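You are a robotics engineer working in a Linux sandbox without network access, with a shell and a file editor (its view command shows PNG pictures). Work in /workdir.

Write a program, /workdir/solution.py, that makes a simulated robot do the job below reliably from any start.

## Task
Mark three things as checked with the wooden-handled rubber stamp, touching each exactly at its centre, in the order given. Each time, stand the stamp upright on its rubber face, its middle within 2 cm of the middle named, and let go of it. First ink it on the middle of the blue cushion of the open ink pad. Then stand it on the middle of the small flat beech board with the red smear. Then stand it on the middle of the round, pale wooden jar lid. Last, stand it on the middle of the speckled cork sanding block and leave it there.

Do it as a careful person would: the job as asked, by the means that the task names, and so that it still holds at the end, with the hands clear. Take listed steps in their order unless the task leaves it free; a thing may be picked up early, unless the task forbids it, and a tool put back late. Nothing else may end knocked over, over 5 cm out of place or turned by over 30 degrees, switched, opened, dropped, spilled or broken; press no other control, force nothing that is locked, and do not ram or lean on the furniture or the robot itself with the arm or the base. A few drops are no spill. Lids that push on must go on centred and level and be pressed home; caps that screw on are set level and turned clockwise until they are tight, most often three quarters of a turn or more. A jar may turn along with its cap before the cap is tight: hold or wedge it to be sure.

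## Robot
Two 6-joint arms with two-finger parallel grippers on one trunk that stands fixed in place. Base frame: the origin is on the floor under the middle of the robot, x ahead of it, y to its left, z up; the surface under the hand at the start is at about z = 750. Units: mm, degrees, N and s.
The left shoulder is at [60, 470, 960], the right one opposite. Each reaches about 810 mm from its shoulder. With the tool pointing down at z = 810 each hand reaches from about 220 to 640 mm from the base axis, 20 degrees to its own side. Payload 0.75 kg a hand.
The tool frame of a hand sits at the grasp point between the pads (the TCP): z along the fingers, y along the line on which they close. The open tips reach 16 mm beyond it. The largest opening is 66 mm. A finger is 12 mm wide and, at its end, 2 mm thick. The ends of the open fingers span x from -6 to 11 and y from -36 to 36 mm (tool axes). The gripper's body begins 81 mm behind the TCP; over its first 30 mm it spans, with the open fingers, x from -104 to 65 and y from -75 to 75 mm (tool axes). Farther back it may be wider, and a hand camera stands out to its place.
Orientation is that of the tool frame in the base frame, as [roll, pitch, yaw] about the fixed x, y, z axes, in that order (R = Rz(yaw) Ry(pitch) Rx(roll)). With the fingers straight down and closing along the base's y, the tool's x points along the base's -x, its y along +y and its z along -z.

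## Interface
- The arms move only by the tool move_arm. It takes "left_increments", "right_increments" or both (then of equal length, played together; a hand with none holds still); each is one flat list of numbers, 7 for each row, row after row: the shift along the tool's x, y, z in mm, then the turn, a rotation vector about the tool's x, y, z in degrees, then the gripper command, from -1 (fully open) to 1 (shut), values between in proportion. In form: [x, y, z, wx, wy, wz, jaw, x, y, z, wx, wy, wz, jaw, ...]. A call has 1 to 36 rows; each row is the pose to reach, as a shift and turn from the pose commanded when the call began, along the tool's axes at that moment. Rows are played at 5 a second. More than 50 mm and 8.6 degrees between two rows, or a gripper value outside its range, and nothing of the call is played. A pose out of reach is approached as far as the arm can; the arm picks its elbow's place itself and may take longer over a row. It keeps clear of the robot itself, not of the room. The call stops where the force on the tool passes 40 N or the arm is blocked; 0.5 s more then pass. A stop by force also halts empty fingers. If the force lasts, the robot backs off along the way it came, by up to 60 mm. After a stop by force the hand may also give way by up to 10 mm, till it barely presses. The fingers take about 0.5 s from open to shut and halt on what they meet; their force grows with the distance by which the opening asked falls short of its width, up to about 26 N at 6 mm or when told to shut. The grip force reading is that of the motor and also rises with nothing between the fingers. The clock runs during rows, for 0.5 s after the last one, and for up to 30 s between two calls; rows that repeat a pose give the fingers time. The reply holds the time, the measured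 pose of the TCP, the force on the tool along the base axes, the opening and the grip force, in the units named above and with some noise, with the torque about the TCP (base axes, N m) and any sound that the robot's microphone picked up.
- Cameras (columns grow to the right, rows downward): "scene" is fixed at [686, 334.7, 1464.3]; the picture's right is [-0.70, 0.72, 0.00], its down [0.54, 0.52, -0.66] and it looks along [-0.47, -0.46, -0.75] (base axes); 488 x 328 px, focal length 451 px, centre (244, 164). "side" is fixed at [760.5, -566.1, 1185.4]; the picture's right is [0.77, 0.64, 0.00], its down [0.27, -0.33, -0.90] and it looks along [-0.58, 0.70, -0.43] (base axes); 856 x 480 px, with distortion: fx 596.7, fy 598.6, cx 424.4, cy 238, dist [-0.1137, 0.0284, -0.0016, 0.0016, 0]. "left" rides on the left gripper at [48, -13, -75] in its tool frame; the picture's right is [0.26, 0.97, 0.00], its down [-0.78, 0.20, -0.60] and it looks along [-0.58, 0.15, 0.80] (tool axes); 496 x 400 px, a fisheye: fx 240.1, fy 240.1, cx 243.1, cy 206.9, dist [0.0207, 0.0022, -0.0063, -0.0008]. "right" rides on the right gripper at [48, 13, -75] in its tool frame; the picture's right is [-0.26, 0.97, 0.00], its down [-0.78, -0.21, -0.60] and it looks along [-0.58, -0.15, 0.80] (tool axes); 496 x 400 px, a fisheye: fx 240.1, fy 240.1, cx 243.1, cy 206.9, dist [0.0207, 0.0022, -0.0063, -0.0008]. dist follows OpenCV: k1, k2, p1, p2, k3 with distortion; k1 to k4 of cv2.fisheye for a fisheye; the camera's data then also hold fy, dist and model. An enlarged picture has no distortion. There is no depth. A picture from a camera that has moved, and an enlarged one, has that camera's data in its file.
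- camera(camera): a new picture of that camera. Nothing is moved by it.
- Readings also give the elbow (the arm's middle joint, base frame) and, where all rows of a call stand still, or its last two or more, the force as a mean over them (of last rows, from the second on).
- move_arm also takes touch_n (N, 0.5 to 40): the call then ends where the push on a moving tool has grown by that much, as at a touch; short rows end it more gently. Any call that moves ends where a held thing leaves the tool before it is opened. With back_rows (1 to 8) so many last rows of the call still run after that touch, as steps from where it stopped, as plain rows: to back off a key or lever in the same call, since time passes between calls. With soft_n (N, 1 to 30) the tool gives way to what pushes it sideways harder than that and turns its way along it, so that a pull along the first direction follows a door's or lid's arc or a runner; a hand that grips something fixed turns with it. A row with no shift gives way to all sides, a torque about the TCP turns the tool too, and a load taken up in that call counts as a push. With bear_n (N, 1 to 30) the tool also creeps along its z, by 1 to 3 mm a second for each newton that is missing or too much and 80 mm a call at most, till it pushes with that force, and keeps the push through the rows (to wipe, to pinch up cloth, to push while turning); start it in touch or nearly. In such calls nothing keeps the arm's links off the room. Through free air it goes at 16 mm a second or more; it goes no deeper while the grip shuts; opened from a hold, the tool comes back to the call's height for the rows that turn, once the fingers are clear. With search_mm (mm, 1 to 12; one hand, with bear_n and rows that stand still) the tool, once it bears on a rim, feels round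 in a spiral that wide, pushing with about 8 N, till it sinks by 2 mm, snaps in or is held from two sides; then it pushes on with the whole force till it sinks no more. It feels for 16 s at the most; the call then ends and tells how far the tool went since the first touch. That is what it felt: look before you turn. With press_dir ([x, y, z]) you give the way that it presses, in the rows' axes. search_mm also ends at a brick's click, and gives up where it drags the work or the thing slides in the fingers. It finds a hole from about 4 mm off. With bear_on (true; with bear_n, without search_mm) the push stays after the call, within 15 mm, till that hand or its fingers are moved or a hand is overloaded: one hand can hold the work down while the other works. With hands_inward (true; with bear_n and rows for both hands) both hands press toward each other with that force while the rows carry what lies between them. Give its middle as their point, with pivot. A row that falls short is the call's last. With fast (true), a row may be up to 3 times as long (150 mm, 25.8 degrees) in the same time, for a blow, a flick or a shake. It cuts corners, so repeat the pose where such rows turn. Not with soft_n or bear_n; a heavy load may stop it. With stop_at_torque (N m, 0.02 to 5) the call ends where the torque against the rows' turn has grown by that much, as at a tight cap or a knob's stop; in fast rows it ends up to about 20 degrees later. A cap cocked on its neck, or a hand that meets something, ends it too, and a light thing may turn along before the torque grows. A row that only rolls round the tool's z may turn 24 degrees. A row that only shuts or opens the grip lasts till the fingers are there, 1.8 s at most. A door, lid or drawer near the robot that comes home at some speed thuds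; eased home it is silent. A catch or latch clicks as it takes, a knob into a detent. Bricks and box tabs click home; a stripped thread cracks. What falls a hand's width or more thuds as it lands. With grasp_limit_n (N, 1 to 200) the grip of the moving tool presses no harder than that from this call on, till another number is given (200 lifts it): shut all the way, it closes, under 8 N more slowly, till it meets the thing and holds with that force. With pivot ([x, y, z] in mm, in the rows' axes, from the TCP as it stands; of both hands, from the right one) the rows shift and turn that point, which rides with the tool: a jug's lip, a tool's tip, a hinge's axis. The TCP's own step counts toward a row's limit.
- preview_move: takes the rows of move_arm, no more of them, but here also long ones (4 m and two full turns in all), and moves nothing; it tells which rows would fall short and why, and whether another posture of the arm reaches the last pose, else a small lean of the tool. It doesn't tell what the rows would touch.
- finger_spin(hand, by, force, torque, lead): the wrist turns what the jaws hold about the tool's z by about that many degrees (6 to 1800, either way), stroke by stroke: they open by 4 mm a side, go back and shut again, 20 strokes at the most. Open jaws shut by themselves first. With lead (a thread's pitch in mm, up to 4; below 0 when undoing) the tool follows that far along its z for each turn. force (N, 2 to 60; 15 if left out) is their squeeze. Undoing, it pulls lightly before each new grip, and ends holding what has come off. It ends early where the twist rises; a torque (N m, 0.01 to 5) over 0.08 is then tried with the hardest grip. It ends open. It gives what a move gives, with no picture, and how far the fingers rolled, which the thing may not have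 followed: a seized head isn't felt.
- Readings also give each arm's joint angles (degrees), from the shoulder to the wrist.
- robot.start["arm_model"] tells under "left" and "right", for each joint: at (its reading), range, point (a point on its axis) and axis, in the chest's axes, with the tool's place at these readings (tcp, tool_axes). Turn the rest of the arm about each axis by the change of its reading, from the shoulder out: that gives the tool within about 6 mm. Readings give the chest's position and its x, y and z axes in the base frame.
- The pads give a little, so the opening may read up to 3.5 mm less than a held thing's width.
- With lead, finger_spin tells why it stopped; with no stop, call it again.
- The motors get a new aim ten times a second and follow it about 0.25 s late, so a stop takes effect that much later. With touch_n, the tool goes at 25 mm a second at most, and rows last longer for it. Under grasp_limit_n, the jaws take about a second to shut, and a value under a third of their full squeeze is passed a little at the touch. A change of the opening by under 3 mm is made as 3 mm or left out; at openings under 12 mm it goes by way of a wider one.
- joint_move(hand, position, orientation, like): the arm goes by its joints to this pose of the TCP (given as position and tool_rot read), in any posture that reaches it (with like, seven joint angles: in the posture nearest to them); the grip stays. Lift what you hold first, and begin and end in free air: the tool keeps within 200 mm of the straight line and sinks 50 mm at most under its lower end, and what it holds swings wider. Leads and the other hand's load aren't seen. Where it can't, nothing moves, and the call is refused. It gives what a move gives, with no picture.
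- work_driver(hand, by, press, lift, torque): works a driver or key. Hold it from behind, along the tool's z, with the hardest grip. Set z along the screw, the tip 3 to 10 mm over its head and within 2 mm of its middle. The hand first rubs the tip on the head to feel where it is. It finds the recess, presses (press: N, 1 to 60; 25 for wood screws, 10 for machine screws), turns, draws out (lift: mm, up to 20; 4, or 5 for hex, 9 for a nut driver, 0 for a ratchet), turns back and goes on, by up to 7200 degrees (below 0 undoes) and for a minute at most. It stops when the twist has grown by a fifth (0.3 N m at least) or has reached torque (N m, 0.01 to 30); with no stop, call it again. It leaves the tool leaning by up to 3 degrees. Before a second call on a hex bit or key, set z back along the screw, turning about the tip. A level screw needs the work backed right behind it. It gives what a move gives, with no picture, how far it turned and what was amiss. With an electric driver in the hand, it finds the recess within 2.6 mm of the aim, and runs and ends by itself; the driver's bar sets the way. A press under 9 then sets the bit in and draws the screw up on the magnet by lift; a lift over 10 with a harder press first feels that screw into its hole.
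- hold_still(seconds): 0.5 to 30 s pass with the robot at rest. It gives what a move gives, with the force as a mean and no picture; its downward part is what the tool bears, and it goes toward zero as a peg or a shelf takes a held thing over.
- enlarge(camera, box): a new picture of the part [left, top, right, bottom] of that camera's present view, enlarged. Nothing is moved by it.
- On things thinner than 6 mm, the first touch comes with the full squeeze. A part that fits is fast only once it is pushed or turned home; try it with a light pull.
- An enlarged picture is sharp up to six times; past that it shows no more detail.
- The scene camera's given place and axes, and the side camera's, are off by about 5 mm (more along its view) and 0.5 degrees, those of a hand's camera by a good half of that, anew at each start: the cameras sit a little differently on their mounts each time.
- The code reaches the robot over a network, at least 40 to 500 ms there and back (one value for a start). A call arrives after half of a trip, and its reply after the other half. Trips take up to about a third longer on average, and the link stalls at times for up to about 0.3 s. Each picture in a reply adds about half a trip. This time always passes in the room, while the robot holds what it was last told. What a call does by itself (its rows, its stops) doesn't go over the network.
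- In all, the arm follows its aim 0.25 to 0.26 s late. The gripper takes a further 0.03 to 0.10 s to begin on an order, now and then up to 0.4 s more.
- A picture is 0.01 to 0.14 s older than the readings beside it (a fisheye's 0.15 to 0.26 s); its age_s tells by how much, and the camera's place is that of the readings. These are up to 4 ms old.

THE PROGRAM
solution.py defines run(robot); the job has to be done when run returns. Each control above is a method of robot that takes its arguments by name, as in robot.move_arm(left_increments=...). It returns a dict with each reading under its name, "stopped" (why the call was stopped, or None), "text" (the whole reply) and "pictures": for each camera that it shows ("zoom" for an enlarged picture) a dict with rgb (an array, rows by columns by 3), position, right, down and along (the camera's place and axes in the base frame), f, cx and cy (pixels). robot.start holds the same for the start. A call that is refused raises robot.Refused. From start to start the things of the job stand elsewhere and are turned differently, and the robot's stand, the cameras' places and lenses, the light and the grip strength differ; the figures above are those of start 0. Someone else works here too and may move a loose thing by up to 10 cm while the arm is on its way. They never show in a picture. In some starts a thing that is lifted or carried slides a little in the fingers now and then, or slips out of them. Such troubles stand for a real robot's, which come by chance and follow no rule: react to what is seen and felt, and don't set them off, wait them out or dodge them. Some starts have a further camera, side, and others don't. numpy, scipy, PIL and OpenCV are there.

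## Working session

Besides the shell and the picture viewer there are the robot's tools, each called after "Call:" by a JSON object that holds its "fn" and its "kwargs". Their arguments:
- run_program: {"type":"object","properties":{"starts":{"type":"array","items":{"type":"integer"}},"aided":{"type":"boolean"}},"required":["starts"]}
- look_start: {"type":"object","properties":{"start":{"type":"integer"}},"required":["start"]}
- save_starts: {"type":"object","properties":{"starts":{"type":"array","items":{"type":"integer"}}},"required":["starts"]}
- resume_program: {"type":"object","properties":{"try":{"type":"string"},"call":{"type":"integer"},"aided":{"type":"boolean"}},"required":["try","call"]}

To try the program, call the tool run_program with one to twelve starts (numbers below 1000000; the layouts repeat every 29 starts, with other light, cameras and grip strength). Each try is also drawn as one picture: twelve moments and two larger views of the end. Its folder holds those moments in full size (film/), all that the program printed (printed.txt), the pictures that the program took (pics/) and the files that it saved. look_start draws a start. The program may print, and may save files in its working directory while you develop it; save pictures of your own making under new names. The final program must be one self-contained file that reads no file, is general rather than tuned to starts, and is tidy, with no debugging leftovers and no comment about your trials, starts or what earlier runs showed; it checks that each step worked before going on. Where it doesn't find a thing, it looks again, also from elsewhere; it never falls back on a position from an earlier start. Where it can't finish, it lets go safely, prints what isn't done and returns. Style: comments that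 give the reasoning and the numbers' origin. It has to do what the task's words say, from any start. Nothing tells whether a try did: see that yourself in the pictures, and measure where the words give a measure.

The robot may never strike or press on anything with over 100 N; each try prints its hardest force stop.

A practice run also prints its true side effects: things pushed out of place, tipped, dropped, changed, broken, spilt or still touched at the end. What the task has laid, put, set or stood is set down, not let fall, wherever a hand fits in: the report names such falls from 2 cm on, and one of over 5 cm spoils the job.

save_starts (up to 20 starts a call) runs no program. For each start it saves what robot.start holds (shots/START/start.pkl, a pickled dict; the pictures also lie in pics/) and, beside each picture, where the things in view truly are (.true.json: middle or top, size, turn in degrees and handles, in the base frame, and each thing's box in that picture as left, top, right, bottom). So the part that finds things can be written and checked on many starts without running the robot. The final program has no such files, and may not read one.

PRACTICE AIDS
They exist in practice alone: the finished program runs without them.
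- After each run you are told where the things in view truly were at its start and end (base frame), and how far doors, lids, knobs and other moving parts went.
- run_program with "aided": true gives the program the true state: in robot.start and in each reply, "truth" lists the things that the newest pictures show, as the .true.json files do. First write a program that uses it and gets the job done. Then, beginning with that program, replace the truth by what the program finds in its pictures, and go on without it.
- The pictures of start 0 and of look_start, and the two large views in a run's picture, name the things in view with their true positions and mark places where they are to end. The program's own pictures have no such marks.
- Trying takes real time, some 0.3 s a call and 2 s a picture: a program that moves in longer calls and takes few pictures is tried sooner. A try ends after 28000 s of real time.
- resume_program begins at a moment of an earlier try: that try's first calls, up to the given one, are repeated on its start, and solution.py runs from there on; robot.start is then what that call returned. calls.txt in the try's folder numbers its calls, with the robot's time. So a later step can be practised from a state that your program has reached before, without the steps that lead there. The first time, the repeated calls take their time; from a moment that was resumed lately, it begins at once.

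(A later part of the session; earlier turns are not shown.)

```bash
cd /workdir && wc -l dev/main.py dev/main_v5.py && sed -n 1,420p dev/main.py
```

```text
  1234 dev/main.py
  1221 dev/main_v5.py
  2455 total
"""Stand the rubber stamp on the ink cushion, the beech board, the jar lid and the cork block, in that order.

The cameras give no depth, and a hand truly lies some millimetres and 2 to 6 degrees from where it is read: too much
to hit a middle within 2 cm by the readings alone. So each thing is a small solid model whose outline is fitted to a
picture, together with the error of that camera's pose. Fingers, stamp and target are compared within one picture,
where most of that error cancels, and the hand is moved by the difference.

For each target in turn: find the things, take the stamp by its knob, carry it low, line it up, feel it down, let go,
back off and measure where it stands. A step that fails raises Setback, and that target is tried again from what is
then seen and felt. Units are mm and degrees, in the robot's base frame unless said otherwise.
"""
import cv2
import numpy as np
from scipy.spatial.transform import Rotation as Rot

UP = np.array([0.0, 0.0, 1.0])
LEVEL = np.eye(3)
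OPEN, NARROW, SHUT = -1.0, -0.45, 1.0  # gripper commands for 66, 48 and 0 mm
TABLE = 750.0  # the work surface, as given
# Corners of the area that is searched: the hands' reach (220 to 640 mm ahead) with half a thing's length round it.
BENCH = np.array([[190.0, -390.0], [690.0, 390.0]])
TRUNK_FRONT, TRUNK_TOP = 165.0, 830.0  # x and z of the upper front edge of the robot's cross beam
TOLERANCE = 15.0  # the 20 mm that the task allows, less 5 mm for the error of measuring it


class Setback(Exception):
    """A step didn't work; the message says which."""


# ---------------------------------------------------------------------------------------------------------- geometry

def unit(v):
    return v / np.maximum(np.linalg.norm(v, axis=-1, keepdims=True), 1e-9)


def ramp(value, zero, one):
    """A soft threshold: 0 at `zero` and beyond, 1 at `one` and beyond."""
    return np.clip((value - zero) / (one - zero), 0.0, 1.0)


def wrap(angle, period):
    return (angle + period / 2) % period - period / 2


def turn(vector):
    """The rotation matrix of a rotation vector in degrees."""
    return Rot.from_rotvec(vector, degrees=True).as_matrix()


def lattice(*ticks):
    """Every combination of the given values, one to a row."""
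    return np.stack(np.meshgrid(*ticks, indexing="ij"), axis=-1).reshape(-1, len(ticks))


def slab(length, width, low, high):
    """A box, as its lower and upper ring of corners."""
    corners = np.array([[1, 1], [-1, 1], [-1, -1], [1, -1]]) * [length / 2, width / 2]
    return np.array([[[x, y, z] for x, y in corners] for z in (low, high)])


def lathe(profile, sides):
    """A round body, as one ring of points for each (height, radius)."""
    angles = np.arange(sides) * 2 * np.pi / sides
    return np.array([[[r * np.cos(a), r * np.sin(a), z] for a in angles] for z, r in profile])


# -------------------------------------------------------------------------------------------------------- the things

class Shape:
    """A solid model in its own frame: x along its length, z up, the origin at the point that matters for the job.

    parts: stacks of rings. height: of the origin over what the thing stands on. face: points at which its surface is
    inspected. yaw_step: how finely its turn is searched. balls: (height, radius) of spheres that stand in for a
    handle where that hides other edges. labelled: a long side of the first part may be white instead of wooden.
    """

    def __init__(self, name, parts, height, face, yaw_step=10, colour="wood", balls=(), labelled=False):
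        self.name, self.parts, self.height, self.face = name, parts, height, face
        self.yaw_step, self.colour, self.balls = yaw_step, colour, balls
        pieces = []
        for rings in parts:
            around, rise = np.roll(rings, -1, axis=1) - rings, rings[1:] - rings[:-1]
            sides = unit(np.cross(around[:-1], rise))
            if labelled and rings is parts[0]:
                # Either long side may be the white one. Counting both as part of the underside puts the outline
                # on their upper edges, which show in both cases.
                sides[0, ::2] = unit(0.05 * sides[0, ::2] - UP)
            cap = np.broadcast_to(UP, sides[:1].shape)
            faces = np.concatenate([-cap if rings is parts[0] else sides[:1], sides, cap])
            level_edges = rings, around, faces[:-1], faces[1:]
            rising_edges = rings[:-1], rise, np.roll(sides, 1, axis=1), sides
            for edges in level_edges, rising_edges:
                # Each edge is cut into pieces of up to 7 mm: middle, run, and the normals of the faces that meet there.
                for begin, run, one, other in zip(*(e.reshape(-1, 3) for e in edges)):
                    count = int(np.ceil(np.linalg.norm(run) / 7))
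                    pieces += [(begin + run * (i + 0.5) / count, run / count, one, other) for i in range(count)]
        self.edges = np.array(pieces).transpose(1, 0, 2)

    def outline(self, eye):
        """The pieces of outline seen from this point: their middles, outward normals and apparent lengths."""
        points, runs, one, other = self.edges
        sight = unit(points - eye)
        facing = np.sort([(sight * one).sum(1), (sight * other).sum(1)], axis=0)
        rim = facing[0] * facing[1] < 0  # one face is turned to the eye and the other away
        if self.balls:
            # The stamp's outline is short, so the square edges round the top of its base are used as well.
            square, on_top = np.abs((one * other).sum(1)) < 0.3, np.maximum(one[:, 2], other[:, 2]) > 0.99
            rim |= (facing[1] < -0.15) & square & on_top
        points, across = points[rim], np.cross(sight[rim], runs[rim])
        normals = unit(across) * np.sign((across * (one + other)[rim]).sum(1))[:, None]
        lengths = np.linalg.norm(across, axis=1)
        # Pieces seen end on are left out, and so are those whose surroundings lie behind the handle.
        keep, beside = lengths > 0.7, points + 1.5 * normals - eye
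        for z, radius in self.balls:
            depth = unit(beside) @ (z * UP - eye)
            keep &= (((z * UP - eye) ** 2).sum() - depth ** 2 > radius ** 2) | (depth > np.linalg.norm(beside, axis=1))
        return points[keep], normals[keep], lengths[keep]


# All sizes are the things' own, less a millimetre or two where their edges are rounded. The stamp is 78 mm high, with
# a pear-shaped handle on a wooden base over 3.5 mm of rubber. Its origin is the middle of the knob, where it is held.
KNOB, KNOB_RADIUS = 61.0, 15.5
HANDLE = [(z - KNOB, r) for z, r in ((26, 7), (34, 7), (44, 10), (53, 14), (60, 15.5), (67, 14), (73, 9.5), (77, 3))]
STAMP = Shape("stamp", [slab(61, 28, 3.5 - KNOB, 17 - KNOB), lathe(HANDLE, 16)], KNOB,
              np.r_[lattice([-6, 0, 6], [-6, 0, 6], [-8, 2]), lattice([-22, -15, 15, 22], [-5, 0, 5], [18 - KNOB])],
              yaw_step=15, balls=[(-39, 7)] + HANDLE[:5], labelled=True)
# The knob alone: as it shows between the fingers, and as a plain ball, which looks the same however the stamp lies.
BULB = Shape("knob", [lathe(HANDLE[2:], 16)], KNOB, None)
BALL = Shape("knob", [KNOB_RADIUS * lathe([(np.sin(a), np.cos(a)) for a in np.radians(range(-75, 76, 25))], 16)], KNOB,
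             lattice([-6, 0, 6], [-6, 0, 6], [-4, 4]), yaw_step=180)
STAMP_LIKE = (STAMP, BALL)

# A target's origin is the middle of its top.
CUSHION = Shape("blue cushion", [slab(102, 64, -0.5, 0)], 14, lattice(range(-40, 41, 4), range(-24, 25, 4), [0]),
                colour="blue")
BOARD = Shape("beech board", [slab(109, 69, -12, 0)], 12, lattice(range(-44, 45, 2), range(-26, 27, 2), [0]))
LID = Shape("jar lid", [lathe([(-15, 50), (-2, 50), (0, 48)], 48)], 25,
            lathe([(0, r) for r in (20, 30, 40)], 48).reshape(-1, 3), yaw_step=180)
BLOCK = Shape("cork block", [slab(108, 60, -30, 0)], 30, lattice(range(-44, 45, 2), range(-22, 23, 2), [0]))
TARGETS = [CUSHION, BOARD, LID, BLOCK]
# How far the stamp's length may be turned from the target's. Crosswise it would ride on the ink pad's rim and only
# just fit on the block; board and lid take it any way round.
YAW_SLACK = {CUSHION: 10, BOARD: np.inf, LID: np.inf, BLOCK: 60}

# How freely a fit may change a pose (x, y, z, then turns about them): a standing thing is level and at a known
# height, which is what gives the depth; a held one is known from the grip; a dropped one may lie any way.
STANDING = (30, 30, 0.5, 0.3, 0.3, 20)
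GRIPPED = (1.5, 1.5, 1.5, 1, 1, 3)
TUMBLED = (30, 30, 8, 15, 15, 20)
# The ways a dropped stamp may lie: heading, tilt (108 degrees with its base on end) and roll about the handle.
ATTITUDES = Rot.from_euler("ZYZ", lattice(range(0, 360, 15), range(0, 109, 18), range(0, 180, 20)), True).as_matrix()
SHARE = 0.36  # of a target's outline, enough for a full score: from close above, fingers and stamp hide the rest


class Thing:
    """A shape at a pose. A fit also gives it a score (0 to 1), the share of its outline seen, and a spread in mm."""

    def __init__(self, shape, position, axes, slack=STANDING):
        self.shape, self.position, self.axes, self.slack = shape, np.array(position, float), axes, slack
        self.score = self.seen = self.spread = 0.0

    @property
    def yaw(self):
        return np.degrees(np.arctan2(self.axes[1, 0], self.axes[0, 0]))

    @property
    def foot(self):
        return self.place(-self.shape.height * UP)

    @property
    def fallen(self):
        """Tilted by over 25 degrees, from where the stamp won't settle on its face by itself."""
        return self.axes[2, 2] < 0.9

    def rising(self, shares):
        """Where the origin goes, at these shares of the way, if the thing is tipped upright about its lowest edge."""
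        corners = self.place(self.shape.parts[0][0])
        hinge = corners[corners[:, 2].argsort()[:2]].mean(axis=0)
        spin = Rot.align_vectors(UP, self.axes[:, 2])[0].as_rotvec(degrees=True)
        return hinge + turn(np.outer(shares, spin)) @ (self.position - hinge)

    def turned_from(self, other):
        return 0.0 if self.shape is LID else abs(wrap(self.yaw - other.yaw, 180))

    def covers(self, point):
        return np.all(np.abs((point - self.position) @ self.axes)[:2] < self.shape.parts[0].max(axis=(0, 1))[:2])

    def place(self, points):
        return points @ self.axes.T + self.position

    def outline(self, view):
        points, normals, lengths = self.shape.outline((view.eye - self.position) @ self.axes)
        return self.place(points), normals @ self.axes.T, lengths


# ------------------------------------------------------------------------------------------------------------ seeing

class View:
    """A picture with its colour maps and its camera's pose; `arm` is the arm that carries the camera, if any."""

    def __init__(self, picture, arm=None):
        self.picture = picture
        self.given = np.array(picture["position"]), np.array([picture[k] for k in ("right", "down", "along")])
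        self.pivot, self.read_axes = (arm.position, arm.axes) if arm else (self.given[0], LEVEL)
        # The stated errors of the pose: tilt about x and y in degrees, and height in mm. A sideways error can't be
        # told from a picture, and does no harm, as it shifts the fingers and the things alike.
        self.doubt = np.array([3.0, 3.0, 4.0] if arm else [0.5, 0.5, 5.0])
        self.correct(np.zeros(3))
        self.map_colours()
        self.mask_fingers(arm)
        if arm:
            self.correct(arm.sag * UP)

    def map_colours(self):
        """Work out maps that are ratios of colours or of brightness, and so don't depend on the light's strength."""
        rgb = cv2.GaussianBlur(self.picture["rgb"].astype(np.float32), (0, 0), 0.8)
        high, low = rgb.max(axis=2), rgb.min(axis=2)
        grey = rgb[(high > 70) & (high < 250) & (low > 0.82 * high)]
        if len(grey) > 500:
            # The table is neutral, so its tint is the camera's cast. Burnt-out pixels have none.
            cast = np.median(grey / grey.mean(axis=1, keepdims=True), axis=0)
            rgb = np.where((low > 245)[..., None], rgb, rgb / cast)
        red, green, blue = cv2.split(rgb)
        # The constants in these three damp the noise of dark pixels.
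        warm = (red - blue) / (red + blue + 20)  # table 0, wood and cork 0.15 to 0.45, ink well below 0
        self.yellow = (2 * green - red - blue) / (red + green + blue + 30)  # lid 0.05, beech 0, red smear below 0
        light = np.log(rgb.mean(axis=2) + 15)
        self.maps = {"wood": ramp(warm, 0.03, 0.33), "blue": ramp(-warm, 0.05, 0.45)}
        # Each of these is scaled so that the step from one kind of wood to another is about 1.
        self.features = cv2.medianBlur(cv2.merge([light / 0.15, warm / 0.08, self.yellow / 0.025]), 5)
        self.fine = cv2.GaussianBlur(light, (0, 0), 0.7) - cv2.GaussianBlur(light, (0, 0), 2)  # grain and speckles
        self.rough = cv2.medianBlur(np.abs(self.fine), 5)  # smooth wood 0.004, cork 0.01 to 0.03
        # The stamp's own colour: warm, but less so than brass, and neither red nor as yellow as the lid.
        self.tan = (ramp(warm, 0.04, 0.15) * ramp(warm, 0.48, 0.4) * ramp(self.yellow, -0.06, -0.03)
                    * np.maximum(ramp(self.yellow, 0.05, 0.03), high > 245))

    def mask_fingers(self, arm):
        """Mark in `open` the pixels that show the room: inside a fisheye's image circle and not on a finger."""
        picture = self.picture
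        self.open = np.ones(self.rough.shape, np.uint8)
        if picture.get("model") == "fisheye":
            rows, columns = np.indices(self.open.shape)
            self.open[np.hypot(columns - picture["cx"], rows - picture["cy"]) > picture["f"]] = 0
        if arm:
            sections = (16, (-6, 7), 3), (-40, (-20, 24), 27), (-70, (-25, 32), 45)  # tool z, span in x, thickness
            for side in (-1, 1):
                rings = [lattice(xs, side * (arm.width / 2 + np.array([0, thick])), [z]) @ arm.axes.T + arm.position
                         for z, xs, thick in sections]
                for a, b in zip(rings, rings[1:]):
                    self.open &= 1 - self.cover(np.linspace(a, b, 8), 5)

    def correct(self, error):
        """Take the camera, and the hand with it, to be tilted and raised by this much from where it is read."""
        self.error = np.array(error, float)
        tilt = turn([error[0], error[1], 0])
        self.tcp, self.tool = self.pivot + error[2] * UP, tilt @ self.read_axes
        self.eye, self.axes = self.tcp + tilt @ (self.given[0] - self.pivot), self.given[1] @ tilt.T

    def pixel(self, point):
        """The size of a pixel at this point, in mm."""
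        return np.linalg.norm(point - self.eye) / self.picture["f"]

    def project(self, points):
        """Points to pixels by OpenCV's lens models, whose polynomials are kept from folding back far off the axis."""
        p = self.picture
        x, y, z = np.moveaxis((points - self.eye) @ self.axes.T, -1, 0)
        if p.get("model") == "fisheye":
            radius = np.hypot(x, y) + 1e-9
            angle = np.arctan2(radius, z)
            scale = angle * np.polyval([*p["dist"][::-1], 1], np.minimum(angle * angle, 2)) / radius
        else:
            scale = 1 / np.maximum(z, 0.01)
            if "dist" in p:
                scale = scale * np.polyval([p["dist"][1], p["dist"][0], 1], np.minimum((x * x + y * y) * scale ** 2, 1))
        return np.stack([p["cx"] + p["f"] * x * scale, p["cy"] + p.get("fy", p["f"]) * y * scale], axis=-1)

    def cover(self, points, margin):
        """A mask of what a convex body with these corners hides, with a margin in pixels."""
        mask = np.zeros_like(self.open)
        pixels = self.project(points.reshape(-1, 3))
        pixels = pixels[np.abs(pixels).max(axis=1) < 10000]
        if len(pixels):
            hull = cv2.convexHull(pixels.astype(np.int32))
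            cv2.fillConvexPoly(mask, hull, 1)
            cv2.polylines(mask, [hull], True, 1, 2 * margin)
        return mask

    def clear_of(self, stamp):
        """The open pixels that this stamp, if one is given, doesn't hide."""
        mask = self.open.copy()
        if stamp:
            for part in STAMP.parts:
                mask &= 1 - self.cover(stamp.place(part), 4)
        return mask


def sample(image, pixels):
    """The image's values at these pixels; 0 outside it."""
    if not pixels.size:
        return np.zeros(pixels.shape[:-1] + image.shape[2:], image.dtype)
    flat = np.ascontiguousarray(pixels.reshape(-1, pixels.shape[-2], 2), np.float32)
    how = cv2.INTER_NEAREST if image.dtype == np.uint8 else cv2.INTER_LINEAR
    return cv2.remap(image, flat, None, how).reshape(pixels.shape[:-1] + image.shape[2:])


def edge(view, shape, mask, points, steps):
    """Compare a step inside each point with a step outside: the edge's strength, its certainty, whether it's seen."""
    inner, outer = view.project(points - steps), view.project(points + steps)
    inside, outside = sample(view.maps[shape.colour], inner), sample(view.maps[shape.colour], outer)
    drop = np.maximum(inside - outside, 0)
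    sure = ramp(drop / (inside + 0.2), 0.15, 0.5)
    if shape in STAMP_LIKE:
        # The stamp often stands on wood, where the colour doesn't drop. Any change across the outline then counts,
        # if it is well over the change along it: speckles and noise change as much both ways.
        middle, aside = (inner + outer) / 2, (outer - inner)[..., ::-1] * [0.5, -0.5]
        across, along = (((sample(view.features, a) - sample(view.features, b)) ** 2).sum(axis=-1)
                         for a, b in ((inner, outer), (middle - aside, middle + aside)))
        line = ramp(inside, 0.15, 0.4) * across / (across + 6 * along + 0.06)
        drop, sure = np.maximum(drop, 0.5 * line * np.tanh(np.sqrt(across))), np.maximum(sure, line)
    return drop, sure, sample(mask, inner) * sample(mask, outer)


def grade(view, thing, mask, reach, shifts=np.zeros((1, 3))):
    """For each shift of the thing: how much of its visible outline lies within `reach` of an edge, and how much shows.

    Chance lines could add up to the small stamp's outline. So three quarters of that have to show, and its inside
    has to be smooth and tan.
    """
    points, normals, lengths = thing.outline(view)
    _, sure, seen = edge(view, thing.shape, mask, points + shifts[:, None], reach * normals)
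    weights = lengths / lengths.sum()
    share = seen @ weights
    score = (sure * seen) @ weights / np.maximum(share, 0.75 if thing.shape in STAMP_LIKE else SHARE)
    if thing.shape in STAMP_LIKE:
        pixels = view.project(thing.place(thing.shape.face) + shifts[:, None])
        grain = 0.011 * max(1.0, view.pixel(thing.position) / 0.8)  # from afar, its own edges make it look rougher
        seen = sample(mask, pixels)
        plain = sample(view.tan, pixels) * ramp(sample(view.rough, pixels), 2 * grain, grain)
        plain = (plain * seen).sum(axis=1) / np.maximum(seen.sum(axis=1), len(thing.shape.face) / 2)
        score = score * ramp(plain, 0.0, 0.75)
    return score, share


def surface(view, thing, mask):
    """How well the top of a target looks as the task describes it, from 0 to 1."""
    if thing.shape in STAMP_LIKE:
        return 1.0
    points = thing.place(thing.shape.face)
    points = points[sample(mask, view.project(points)[None])[0] > 0]
    if len(points) < 0.08 * len(thing.shape.face):
        return 0.0
    pixels = view.project(points)[None]
    coloured = ramp(np.mean(sample(view.maps[thing.shape.colour], pixels) > 0.15), 0.6, 0.9)
    rough, yellow = np.median(sample(view.rough, pixels)), sample(view.yellow, pixels)
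    if thing.shape is CUSHION:
        return coloured * ramp(rough, 0.03, 0.02)
    if thing.shape is LID:
        return coloured * ramp(rough, 0.015, 0.01) * ramp(np.median(yellow), 0.0, 0.025)
    # Board and block are nearly the same size. Beech has a grain, so it changes about half as much along its length
    # as across, and the smear reddens a quarter of it. Cork is speckled alike both ways and has no smear.
    lengthwise = unit(view.project(points + thing.axes[:, 0]) - pixels)
    along, across = (np.median(np.abs(sample(view.fine, pixels + step) - sample(view.fine, pixels - step))) + 1e-6
                     for step in (lengthwise, lengthwise[..., ::-1] * [1, -1]))
    smear = np.mean(yellow < np.median(yellow) - 0.03)
    if thing.shape is BOARD:
        hidden = 1 - len(points) / len(BOARD.face)  # the smear may lie behind the stamp
        return coloured * ramp(along / across, 0.75, 0.55) * ramp(smear + 0.2 * hidden, 0.0, 0.06)
    return coloured * ramp(abs(np.log(along / across)), 0.7, 0.4) * ramp(rough, 0.005, 0.009) * ramp(smear, 0.1, 0.04)


def search(view, model, mask, radius):
    """Try the model at every place and turn within `radius` of where it is, at its height; give the four best."""
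    shape = model.shape
    # The grid is as fine as the edge test is wide. Within a tile (up to 50 mm) the outline hardly changes its form,
    # so it is worked out once and shifted.
    pitch, tile, reach = (3.0, 12, 2.5) if shape in STAMP_LIKE else (5.0, 10, 5.0)
    ticks = pitch * np.arange(-(radius // pitch), radius // pitch + 1)
    grid = (model.position + lattice(ticks, ticks, [0])).reshape(len(ticks), -1, 3)
    pixels = view.project(grid)
    likely = sample(cv2.blur(view.maps[shape.colour], (9, 9)), pixels) > 0.25  # the middle has the right colour
    likely |= sample(view.open - mask, pixels) > 0  # or is behind the stamp
    likely &= np.all((grid[..., :2] > BENCH[0]) & (grid[..., :2] < BENCH[1]), axis=-1)
    scores, yaws = np.zeros(likely.shape), np.zeros(likely.shape)
    for i, j in lattice(*[range(0, len(ticks), tile)] * 2):
        rows, columns = np.nonzero(likely[i:i + tile, j:j + tile])
        if len(rows):
            at = rows + i, columns + j
            middle = grid[at].mean(axis=0)
            for yaw in np.arange(0, 180 if model.axes[2, 2] > 0.99 else 360, shape.yaw_step):
                turned = Thing(shape, middle, turn(yaw * UP) @ model.axes)
                score, _ = grade(view, turned, mask, reach, grid[at] - middle)
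                yaws[at] = np.where(score > scores[at], yaw, yaws[at])
                scores[at] = np.maximum(score, scores[at])
    found = []
    while len(found) < 4 and scores.max() > 0.25:
        at = np.unravel_index(scores.argmax(), scores.shape)
        found.append(Thing(shape, grid[at], turn(yaws[at] * UP) @ model.axes, model.slack))
        scores[np.linalg.norm(grid - grid[at], axis=2) < 4 * pitch] = 0
    return found


def fit(view, things, masks, first_span=9.0):
    """Draw the things' outlines onto the picture's edges by least squares, correcting the camera's pose as well.

    The unknowns are the camera's error (3), how far blur swells all outlines (1, about half a pixel) and the change
    of each thing's pose (6). Each piece of outline looks for its edge within a span that shrinks from round to round.
    """
    first, prior = [(t.position, t.axes) for t in things], view.error
    doubt = np.concatenate([view.doubt, [0.5]] + [t.slack for t in things])
    state = np.zeros(len(doubt))
    for span in np.minimum([9, 7, 5, 4, 3, 2.5, 2, 2], first_span):
        normal, right = np.diag(doubt ** -2.0), -state / doubt ** 2
        offsets = np.linspace(-span, span, 25)
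        for k, (thing, mask) in enumerate(zip(things, masks)):
            points, normals, lengths = thing.outline(view)
            pixel = view.pixel(thing.position)
            reach = max(1.0, 1.5 * pixel)
            line = points[:, None] + (offsets + state[3] * pixel)[:, None] * normals[:, None]
            drop, sure, seen = edge(view, thing.shape, mask, line, reach * normals[:, None])
            # The edge is the middle of the strongest peak, near ones being favoured.
```

```bash
cd /workdir && sed -n 420,830p dev/main.py
```

```text
            # The edge is the middle of the strongest peak, near ones being favoured.
            pull = (drop * seen) ** 3 * np.exp(-0.5 * (offsets / span) ** 2)
            pull *= np.abs(offsets - offsets[pull.argmax(axis=1), None]) <= 1.5 * reach
            miss = pull @ offsets / (pull.sum(axis=1) + 1e-9)
            # A piece is good to 1 mm and a pixel; one whose edge lies far out probably belongs to something else.
            sigma = (1 + pixel) * (1 + (2 * miss / span) ** 2)
            weights = lengths / 7 * (sure * seen).max(axis=1) * seen[:, len(offsets) // 2] / sigma ** 2
            slopes = np.zeros((len(points), len(state)))
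            slopes[:, :2] = -np.radians(np.cross(points - view.tcp, normals))[:, :2]
            slopes[:, 2], slopes[:, 3] = -normals[:, 2], pixel
            slopes[:, 4 + 6 * k:10 + 6 * k] = np.c_[normals, np.radians(np.cross(points - thing.position, normals))]
            normal += slopes.T @ (weights[:, None] * slopes)
            right += slopes.T @ (weights * miss)
        state += np.linalg.solve(normal, right)
        view.correct(prior + state[:3])
        for thing, (position, axes), change in zip(things, first, state[4:].reshape(-1, 6)):
            thing.position, thing.axes = position + change[:3], turn(change[3:]) @ axes
    for k, (thing, mask) in enumerate(zip(things, masks)):
        (thing.score,), (thing.seen,) = grade(view, thing, mask, max(1.3, 2 * view.pixel(thing.position)))
        # How loosely the place is fixed in its worst direction: about 1 mm, but far more if only parallel edges show.
        thing.spread = np.linalg.eigvalsh(normal[4 + 6 * k:, 4 + 6 * k:][:2, :2])[0] ** -0.5


def matches(view, model, radius, stamp=None, expected=False):
    """Search and fit. Gives pairs of a thing and the camera error that goes with it; `stamp` hides part of the view."""
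    mask, before, found = view.clear_of(stamp), view.error, []
    for thing in search(view, model, mask, radius):
        fit(view, [thing], [mask])
        # A target that is still where it was needn't prove itself by its surface, which may be hidden or in shadow.
        unmoved = expected and np.linalg.norm(thing.position - model.position) < 25 and thing.turned_from(model) < 12
        thing.score *= max(surface(view, thing, mask), 0.8 * unmoved)
        found.append((thing, view.error))
        view.correct(before)
    return found


def accept(view, found, least):
    """The best of these matches, if it scores enough; the view then takes on its camera error."""
    thing, error = max(found, key=lambda match: match[0].score, default=(None, None))
    if thing is None or thing.score < least:
        return None
    view.correct(error)
    return thing


def locate(view, model, radius, stamp=None, expected=True):
    """The thing near this model, or None. Against wood, only about half of the stamp's outline stands out."""
    return accept(view, matches(view, model, radius, stamp, expected), 0.44 if model.shape is STAMP else 0.65)


def knobs(view, spot, radius):
    """Up to three things near this spot that look like the knob, at least 4 degrees apart in the picture."""
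    found = [knob for height in (20, 45, 70)  # lying, propped up, standing
             for knob, _ in matches(view, Thing(BALL, np.r_[spot[:2], TABLE + height], LEVEL), radius)]
    best = []
    for knob in sorted(found, key=lambda thing: -thing.score):
        ray = unit(knob.position - view.eye)
        if knob.score > 0.5 and all(ray @ unit(other.position - view.eye) < 0.997 for other in best):
            best.append(knob)
    return best[:3]


def locate_tumbled(view, spot, radius):
    """The stamp in any attitude, or None: it is swung round each knob, at every depth along the line of sight."""
    before, found = view.error, []
    heights = np.arange(KNOB_RADIUS, KNOB + BLOCK.height + 2, 7)
    for knob in knobs(view, spot, radius):
        ray = unit(knob.position - view.eye)
        shifts = np.outer((TABLE + heights - knob.position[2]) / ray[2], ray)
        tries = []
        for axes in ATTITUDES:
            scores, _ = grade(view, Thing(STAMP, knob.position, axes), view.open, 3.5, shifts)
            lowest = heights + min((STAMP.parts[0] @ axes[2]).min(), -KNOB_RADIUS)
            scores = scores * (-5 < lowest) * (lowest < BLOCK.height + 5)  # it rests on the table or on a target
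            tries.append((scores.max(), Thing(STAMP, knob.position + shifts[scores.argmax()], axes, TUMBLED)))
        for _, stamp in sorted(tries, key=lambda t: -t[0])[:6]:
            fit(view, [stamp], [view.open])
            found.append((stamp, view.error))
            view.correct(before)
    return accept(view, found, 0.72)  # among so many poses, a chance match can reach 0.7


def in_fingers(view, gripped):
    """The held stamp's place and axes in the tool's frame, or None, given how it sat when it was gripped.

    It may have slid, and on its round knob it can swing: so first the knob is found, then the tilt about it.
    """
    error = view.error
    knob = Thing(BULB, gripped.position, gripped.axes, (3, 3, 3, 0.1, 0.1, 0.1))
    fit(view, [knob], [np.ones_like(view.open)])
    place = (knob.position - view.tcp) @ view.tool
    view.correct(error)
    position, ahead = view.tcp + view.tool @ place, unit(np.cross(view.tool[:, 1], UP))
    mask = view.open | view.cover(Thing(BULB, position, gripped.axes).place(BULB.parts[0]), 6)
    tries = []
    for swing, tip in lattice(range(-33, 34, 3), range(-15, 16, 3)):
        stamp = Thing(STAMP, position, turn(swing * view.tool[:, 1] + tip * ahead) @ gripped.axes, GRIPPED)
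        points, normals, lengths = stamp.outline(view)
        _, sure, seen = edge(view, STAMP, mask, points[None], 2 * normals)
        # The gain is the length of outline that is borne out. A tilt has to earn 8 mm of it and 0.7 mm a degree, so
        # that edges of things beneath don't draw a straight stamp aside.
        tilt = np.hypot(swing, tip)
        tries.append((((sure - 0.4) * seen)[0] @ lengths - 0.7 * tilt - 8 * (tilt > 0), stamp))
    stamp = max(tries, key=lambda t: t[0])[1]
    fit(view, [stamp], [mask], first_span=3)
    hold = (stamp.position - view.tcp) @ view.tool, view.tool.T @ stamp.axes
    view.correct(error)
    return hold if stamp.score > 0.5 else None


# ------------------------------------------------------------------------------------------------------------ moving

# The tool's attitude is two angles: the fingers lean out of straight down by `lean`, toward the compass direction
# `azimuth`. The line on which they close always stays level, so they meet the round knob at its widest.

def tool_axes(azimuth, lean):
    return Rot.from_euler("ZY", [azimuth, -lean], degrees=True).as_matrix() @ np.diag([-1.0, 1.0, -1.0])


def pointing(azimuth, lean):
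    azimuth, lean = np.broadcast_arrays(np.radians(azimuth), np.radians(lean))
    return np.stack([np.cos(azimuth) * np.sin(lean), np.sin(azimuth) * np.sin(lean), -np.cos(lean)], axis=-1)


def over(value, free, step):
    """A cost that is 0 up to `free`, 1 a `step` beyond, and grows as the square."""
    return (np.maximum(value - free, 0) / step) ** 2


TOO_AWKWARD = 25.0  # five such steps beyond one of the limits in Chain.awkwardness


class Chain:
    """One arm's kinematics, from the model that the robot gives, and the choice of attitudes that suit it."""

    def __init__(self, start, side):
        model = start["arm_model"][side]
        origin, axes = np.array(start["chest position"]), np.array(start["chest axes"]).T
        self.used = [i for i, a in enumerate(model["axis"]) if np.linalg.norm(a) > 0.5]  # six of the seven listed
        self.at = np.array(model["at"])[self.used]
        self.points = np.array(model["point"])[self.used] @ axes.T + origin
        self.axes = unit(np.array(model["axis"])[self.used] @ axes.T)
        self.tcp = axes @ np.array(model["tcp"]) + origin
        self.tool = Rot.from_matrix(axes @ np.array(model["tool_axes"]).T).as_matrix()
        self.shoulder, elbow, wrist = self.points[1], self.points[2], self.points[4]
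        self.span = np.linalg.norm(elbow - self.shoulder) + np.linalg.norm(wrist - elbow)
        self.hand = np.linalg.norm(self.tcp - wrist)

    def forward(self, joints):
        """The tool's place, axes and Jacobian at these joint angles."""
        rotation, shift, points, axes = LEVEL, np.zeros(3), [], []
        for step, point, axis in zip(turn(self.axes * (joints - self.at)[:, None]), self.points, self.axes):
            points.append(rotation @ point + shift)
            axes.append(rotation @ axis)
            shift = shift + rotation @ (point - step @ point)
            rotation = rotation @ step
        tcp, axes = rotation @ self.tcp + shift, np.array(axes)
        return tcp, rotation @ self.tool, np.vstack([np.cross(axes, tcp - np.array(points)).T, axes.T])

    def inverse(self, position, axes, guess):
        """The joint angles for this pose by Newton's method, in steps of 15 degrees at most; None if out of reach."""
        joints = np.array(guess, float)
        for _ in range(25):
            tcp, tool, jacobian = self.forward(joints)
            error = np.r_[position - tcp, Rot.from_matrix(axes @ tool.T).as_rotvec()]
            step = np.degrees(np.linalg.lstsq(jacobian, error, rcond=None)[0])
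            joints += step / max(1.0, np.abs(step).max() / 15)
            if np.abs(step).max() < 0.005:
                return joints
        return None

    def bearing(self, position):
        x, y, _ = position - self.shoulder
        return np.degrees(np.arctan2(y, x))

    def awkwardness(self, position, azimuth, lean):
        """The cost of a pose, or of an array of them: near 0 where the arm is at ease."""
        x, y, z = np.moveaxis(position - self.hand * pointing(azimuth, lean) - self.shoulder, -1, 0)
        stretch = np.sqrt(x * x + y * y + z * z) / self.span
        slope = np.arctan2(z, np.hypot(x, y)) - np.arccos(np.minimum(stretch, 1))  # of the forearm
        # The gripper's body is 111 mm behind the TCP, and spans 65 mm backward and 75 mm to each side there.
        heel = position - 111 * pointing(azimuth, lean) - 65 * pointing(azimuth, lean + 90)
        heel_x = heel[..., 0] - 75 * np.abs(np.sin(np.radians(azimuth)))
        into_trunk = np.minimum(TRUNK_FRONT - heel_x, TRUNK_TOP - heel[..., 2])
        swing, lean = np.radians(azimuth) - np.arctan2(y, x), np.radians(lean)
        under = np.sin(lean) * np.cos(swing) * np.sin(slope) + np.cos(lean) * np.cos(slope)
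        aside = np.sin(lean) * np.sin(swing)
        bend = np.degrees(np.arcsin(np.minimum(np.hypot(under, aside), 1)))
        roll = np.degrees(np.abs(np.arctan2(aside, under)))
        return (over(stretch, 0.87, 0.04) + over(stretch, 0.96, 0.002)  # a straight arm has no reach left to correct
                + over(-stretch, -0.42, 0.03)  # nor has a folded one
                + over(-bend, -30, 5) + over(roll, 70, 15)  # near a straight wrist, its two roll joints whip round
                + (np.degrees(swing) / 90) ** 2 + over(np.abs(azimuth), 80, 10)  # keep the camera facing outward
                + over(into_trunk, -25, 3))

    def plan(self, source, goal, twist, slack, leans=None, firsts=None):
        """The best (cost, lean, first azimuth, last azimuth) to carry the knob, turning the stamp by about `twist`.

        The lean has to stay the same all the way, or the stamp would tilt. A small one is better, as it keeps the
        gripper's body high and the view steep, but far places can only be reached by leaning.
        """
        swings = np.arange(-90, 91, 5.0)
        leans = np.arange(0, 61, 5.0) if leans is None else leans
        firsts = self.bearing(source) + swings if firsts is None else firsts
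        lean, first, last = lattice(leans, firsts, self.bearing(goal) + swings).T
        way = [self.awkwardness(source + s * (goal - source) + 25 * UP, first + s * (last - first), lean)
               for s in np.linspace(0, 1, 5)]
        approach = self.awkwardness(source - 100 * pointing(first, lean), first, lean)
        cost = (np.max(way + [approach], axis=0) + 0.5 * (way[0] + way[-1]) + (lean / 22) ** 2
                + (wrap(last - first - twist, 180) / slack) ** 2)
        best = cost.argmin()
        return cost[best], lean[best], first[best], last[best]

    def plan_raising(self, stamp, leans=None, firsts=None):
        """Likewise to stand a fallen stamp up: the fingers close square to its handle, so that it turns in them."""
        leans = np.arange(-25, 26, 5.0) if leans is None else leans  # more would bring the gripper's body too low
        lean, azimuth = lattice(leans, np.arange(-130, 131, 5.0) if firsts is None else firsts).T
        way = [self.awkwardness(knob, azimuth, lean) for knob in stamp.rising([0, 0.5, 1])]
        approach = self.awkwardness(stamp.position - 100 * pointing(azimuth, lean), azimuth, lean)
        heading = np.degrees(np.arctan2(stamp.axes[1, 2], stamp.axes[0, 2]))
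        cost = np.max(way + [approach], axis=0) + (lean / 22) ** 2 + (wrap(azimuth - heading, 180) / 4) ** 2
        best = cost.argmin()
        return cost[best], lean[best], azimuth[best], azimuth[best]


class Arm:
    """One arm and its gripper.

    Friction and weight leave each joint up to a few degrees behind its command, by an amount that depends on the way
    it last turned. That lag is noted after each free move and added to the next, so that the tool goes where it is
    sent instead of a centimetre below.
    """

    def __init__(self, robot, side):
        self.robot, self.side = robot, side
        self.chain = Chain(robot.start, side)
        # It rests high up on its own side, out of the way of the other arm and of the fixed cameras.
        self.home = np.array([340.0, 380.0 * np.sign(self.chain.shoulder[1]), 1000.0])
        self.read(robot.start)
        self.note_attitude()
        self.command, self.jaw = (self.position, self.axes), OPEN
        self.lag = np.zeros((2, 6))  # of each joint, after turning back and after turning forward
        self.lead = np.zeros(6)  # by which the present command runs ahead
        self.sag = 0.0  # true height less read height, as last seen
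        self.midline = 0.0  # the tool y at which the camera shows the middle between the fingers

    def read(self, reply):
        self.position = np.array(reply[self.side + "_position"])
        self.axes = Rot.from_euler("xyz", reply[self.side + "_tool_rot"], degrees=True).as_matrix()
        self.width = reply[self.side + "_grip_width"]
        # The model is only good to 6 mm, so the angles used are those with which it gives just the pose that is read.
        angles = np.array(reply[self.side + "_joint angles"])[self.chain.used]
        joints = self.chain.inverse(self.position, self.axes, angles)
        self.joints = angles if joints is None else joints

    def note_attitude(self):
        self.azimuth = np.degrees(np.arctan2(-self.axes[0, 1], self.axes[1, 1]))
        self.lean = np.degrees(np.arctan2(self.axes[:, 2] @ pointing(self.azimuth, 90), -self.axes[2, 2]))

    @property
    def holding(self):
        """The knob is 31 mm across and the pads give a little; empty fingers shut to 0."""
        return self.jaw == SHUT and 18 < self.width < 36

    def play(self, poses, **options):
        """Command these poses in turn, within the limits of 50 mm and 8.6 degrees a row and 36 rows a call."""
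        path = [self.command]
        for position, axes in poses:
            begin, before = path[-1]
            spin = Rot.from_matrix(axes @ before.T).as_rotvec(degrees=True)
            count = int(max(np.linalg.norm(position - begin) / 45, np.linalg.norm(spin) / 8)) + 1
            path += [(begin + (position - begin) * k / count, turn(spin * k / count) @ before)
                     for k in range(1, count + 1)]
        for first in range(1, len(path), 36):
            (origin, frame), part = path[first - 1], path[first:first + 36]
            rows = [[*(position - origin) @ frame, *Rot.from_matrix(frame.T @ axes).as_rotvec(degrees=True), self.jaw]
                    for position, axes in part]
            reply = self.robot.move_arm(**{self.side + "_increments": np.ravel(rows).tolist()}, **options)
            self.read(reply)
            self.command = part[-1]
            if reply["stopped"]:
                # The command is now the pose reached, with the arm's weight but no way of turning behind it.
                self.lead = self.lag.mean(axis=0)
                self.command = self.chain.forward(self.joints + self.lead)[:2]
                self.note_attitude()
                raise Setback(f"the {self.side} arm's move ended early ({reply['stopped']})")

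    def move(self, position, azimuth=None, lean=None, step=20.0, learn=True):
        """Go in a straight line, by `step` mm and 5 degrees a row at most. Don't `learn` where the tool may touch."""
        begin = np.r_[self.position, self.azimuth, self.lean]
        end = np.r_[position, self.azimuth if azimuth is None else azimuth, self.lean if lean is None else lean]
        count = int(max(np.linalg.norm((end - begin)[:3]) / step, np.linalg.norm((end - begin)[3:]) / 5)) + 1
        joints = anchor = before = self.joints
        way, lead, poses = np.zeros(6), self.lead, []
        for pose in np.linspace(begin, end, count + 1)[1:]:
            last, joints = joints, self.chain.inverse(pose[:3], tool_axes(*pose[3:]), joints)
            if joints is None or np.abs(joints - last).max() > 30:  # such a jump in one row is the wrist flipping over
                raise Setback(f"the {self.side} arm can't reach {np.round(pose[:3])}")
            moving = np.abs(joints - anchor) > 0.08  # about 1 mm at the arm's length
            way, anchor = np.where(moving, np.sign(joints - anchor), way), np.where(moving, joints, anchor)
            lead = np.where(way > 0, self.lag[1], np.where(way < 0, self.lag[0], lead))
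            poses.append(self.chain.forward(joints + lead)[:2])
        self.azimuth, self.lean, self.lead = end[3], end[4], lead
        self.play(poses + poses[-1:])  # the arm follows a row late
        if learn:
            # A joint tells its lag if it has moved, or has stuck short. Over 4 degrees is an obstacle, not friction.
            telling = np.maximum(np.abs(self.joints - before), np.abs(self.joints - joints)) > 0.15
            for j in np.flatnonzero((way != 0) & telling):
                self.lag[int(way[j] > 0), j] = np.clip(joints[j] + lead[j] - self.joints[j], -4, 4)

    def settle(self, position, azimuth=None, lean=None, step=20.0, tolerance=2.0):
        """Move, and move again with the lag just noted until the reading agrees."""
        for _ in range(4):
            self.move(position, azimuth, lean, step)
            if np.linalg.norm(self.position - position) < tolerance:
                break

    def grip(self, jaw, force=200):
        """Open or shut; a force of 200 means no limit. The fingers take 0.5 s, and longer under 8 N."""
        self.jaw = jaw
        self.play([self.command] * (3 if force > 8 else 10), grasp_limit_n=force)

    def rise(self, height):
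        """Go up, and a little toward the shoulder so as not to run out of reach."""
        if self.position[2] < height - 10:
            way = UP - 0.3 * pointing(self.chain.bearing(self.position), 90)
            self.move(self.position + (height - self.position[2]) * way, step=25)

    def park(self):
        if np.linalg.norm(self.position - self.home) > 50:
            self.rise(940)  # 80 mm over the stamp on the highest target
            self.move(self.home, 0, 0, step=35)

    def look_at(self, spot):
        """Point the fingers at a spot from 220 mm, from where the camera takes in about half a metre of table."""
        azimuth, lean = lattice(self.chain.bearing(spot) + np.arange(-40, 41, 10.0), np.arange(0, 46, 5.0)).T
        places = spot - 220 * pointing(azimuth, lean)
        best = (self.chain.awkwardness(places, azimuth, lean) + (lean / 22) ** 2).argmin()
        self.rise(920)
        self.move(places[best], azimuth[best], lean[best], step=35)

    def touch_down(self, gap):
        """Lower until the load stands on something, expected `gap` below. False if nothing is met 9 mm past that.

        The force reading is mostly friction. But the joints are soft, so a 3 mm step that the tool doesn't follow is
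        a touch of a few newtons. A sticking joint can swallow one step, so above the expected height it takes two.
        """
        floor = self.position[2] - gap
        if gap > 9:
            self.move(self.position - (gap - 8) * UP, step=5, learn=False)
        stalls = 0
        for _ in range(20):
            height, (position, axes) = self.position[2], self.command
            self.play([(position - 3 * UP, axes)] * 2)
            stalls = stalls + 1 if height - self.position[2] < 0.7 else 0
            if stalls >= (1 if height < floor + 3 else 2):
                return True
            if self.position[2] < floor - 9:
                break
        return False


# ----------------------------------------------------------------------------------------------------------- the job

# Where to look for things, in order: a hand's camera over a spot (x, y), or a fixed one. The first two cover the
# bench between them; the rest show it from other sides.
LOOKS = [("left", 390, 150), ("right", 390, -130), ("left", 380, 0), ("scene",), ("side",), ("right", 380, 20),
         ("left", 520, 60), ("right", 520, -100), ("left", 300, 150), ("right", 300, -150), ("left", 430, 280),
         ("right", 430, -280)]
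# How far the TCP goes past the middle of the knob. Standing, the knob then sits deep between the pads; lying, it is
# only 15.5 mm over the table, and the finger tips reach 16 mm beyond the TCP.
DEPTH, DEPTH_FALLEN = 4.0, -3.0


class Job:
    """What is known of the things, and the steps that take the stamp from one target to the next."""

    def __init__(self, robot):
        self.robot = robot
        self.arms = {side: Arm(robot, side) for side in ("left", "right")}
        self.arm = self.arms["left"]  # the one at work
        self.fixed = [camera for camera in ("scene", "side") if camera in robot.start["pictures"]]
        self.known = {}  # each shape where it was last seen
        self.hold = None  # the stamp's place and axes in the tool's frame, while it is held
        self.grasp = None  # the same as it was when the fingers shut
        self.source = None  # the spot from which it was last picked up
        self.lost = None  # where it went missing, if it may have fallen over since it was last stood on a target

    def use(self, arm):
        """Work with this arm and get the other out of the way; with None, both."""
        for other in self.arms.values():
            if other is not arm:
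                other.park()
        self.arm = arm or self.arm

    # Finding things

    def view(self, camera):
        return View(self.robot.camera(camera=camera)["pictures"][camera], self.arms.get(camera))

    def close_up(self, camera, view, spot):
        """An enlarged picture round a spot, at 0.55 mm a pixel: fine enough for grain and speckles."""
        size = np.array(view.open.shape[::-1])
        half = np.minimum(0.55 / view.pixel(spot), 1) * size / 2
        middle = np.clip(view.project(spot), half, size - half)
        box = np.round(np.r_[middle - half, middle + half]).astype(int).tolist()
        return View(self.robot.enlarge(camera=camera, box=box)["pictures"]["zoom"], self.arms.get(camera))

    def carried(self, view):
        """The held stamp, where the working arm's camera has it."""
        return Thing(STAMP, view.tcp + view.tool @ self.hold[0], view.tool @ self.hold[1], GRIPPED)
```

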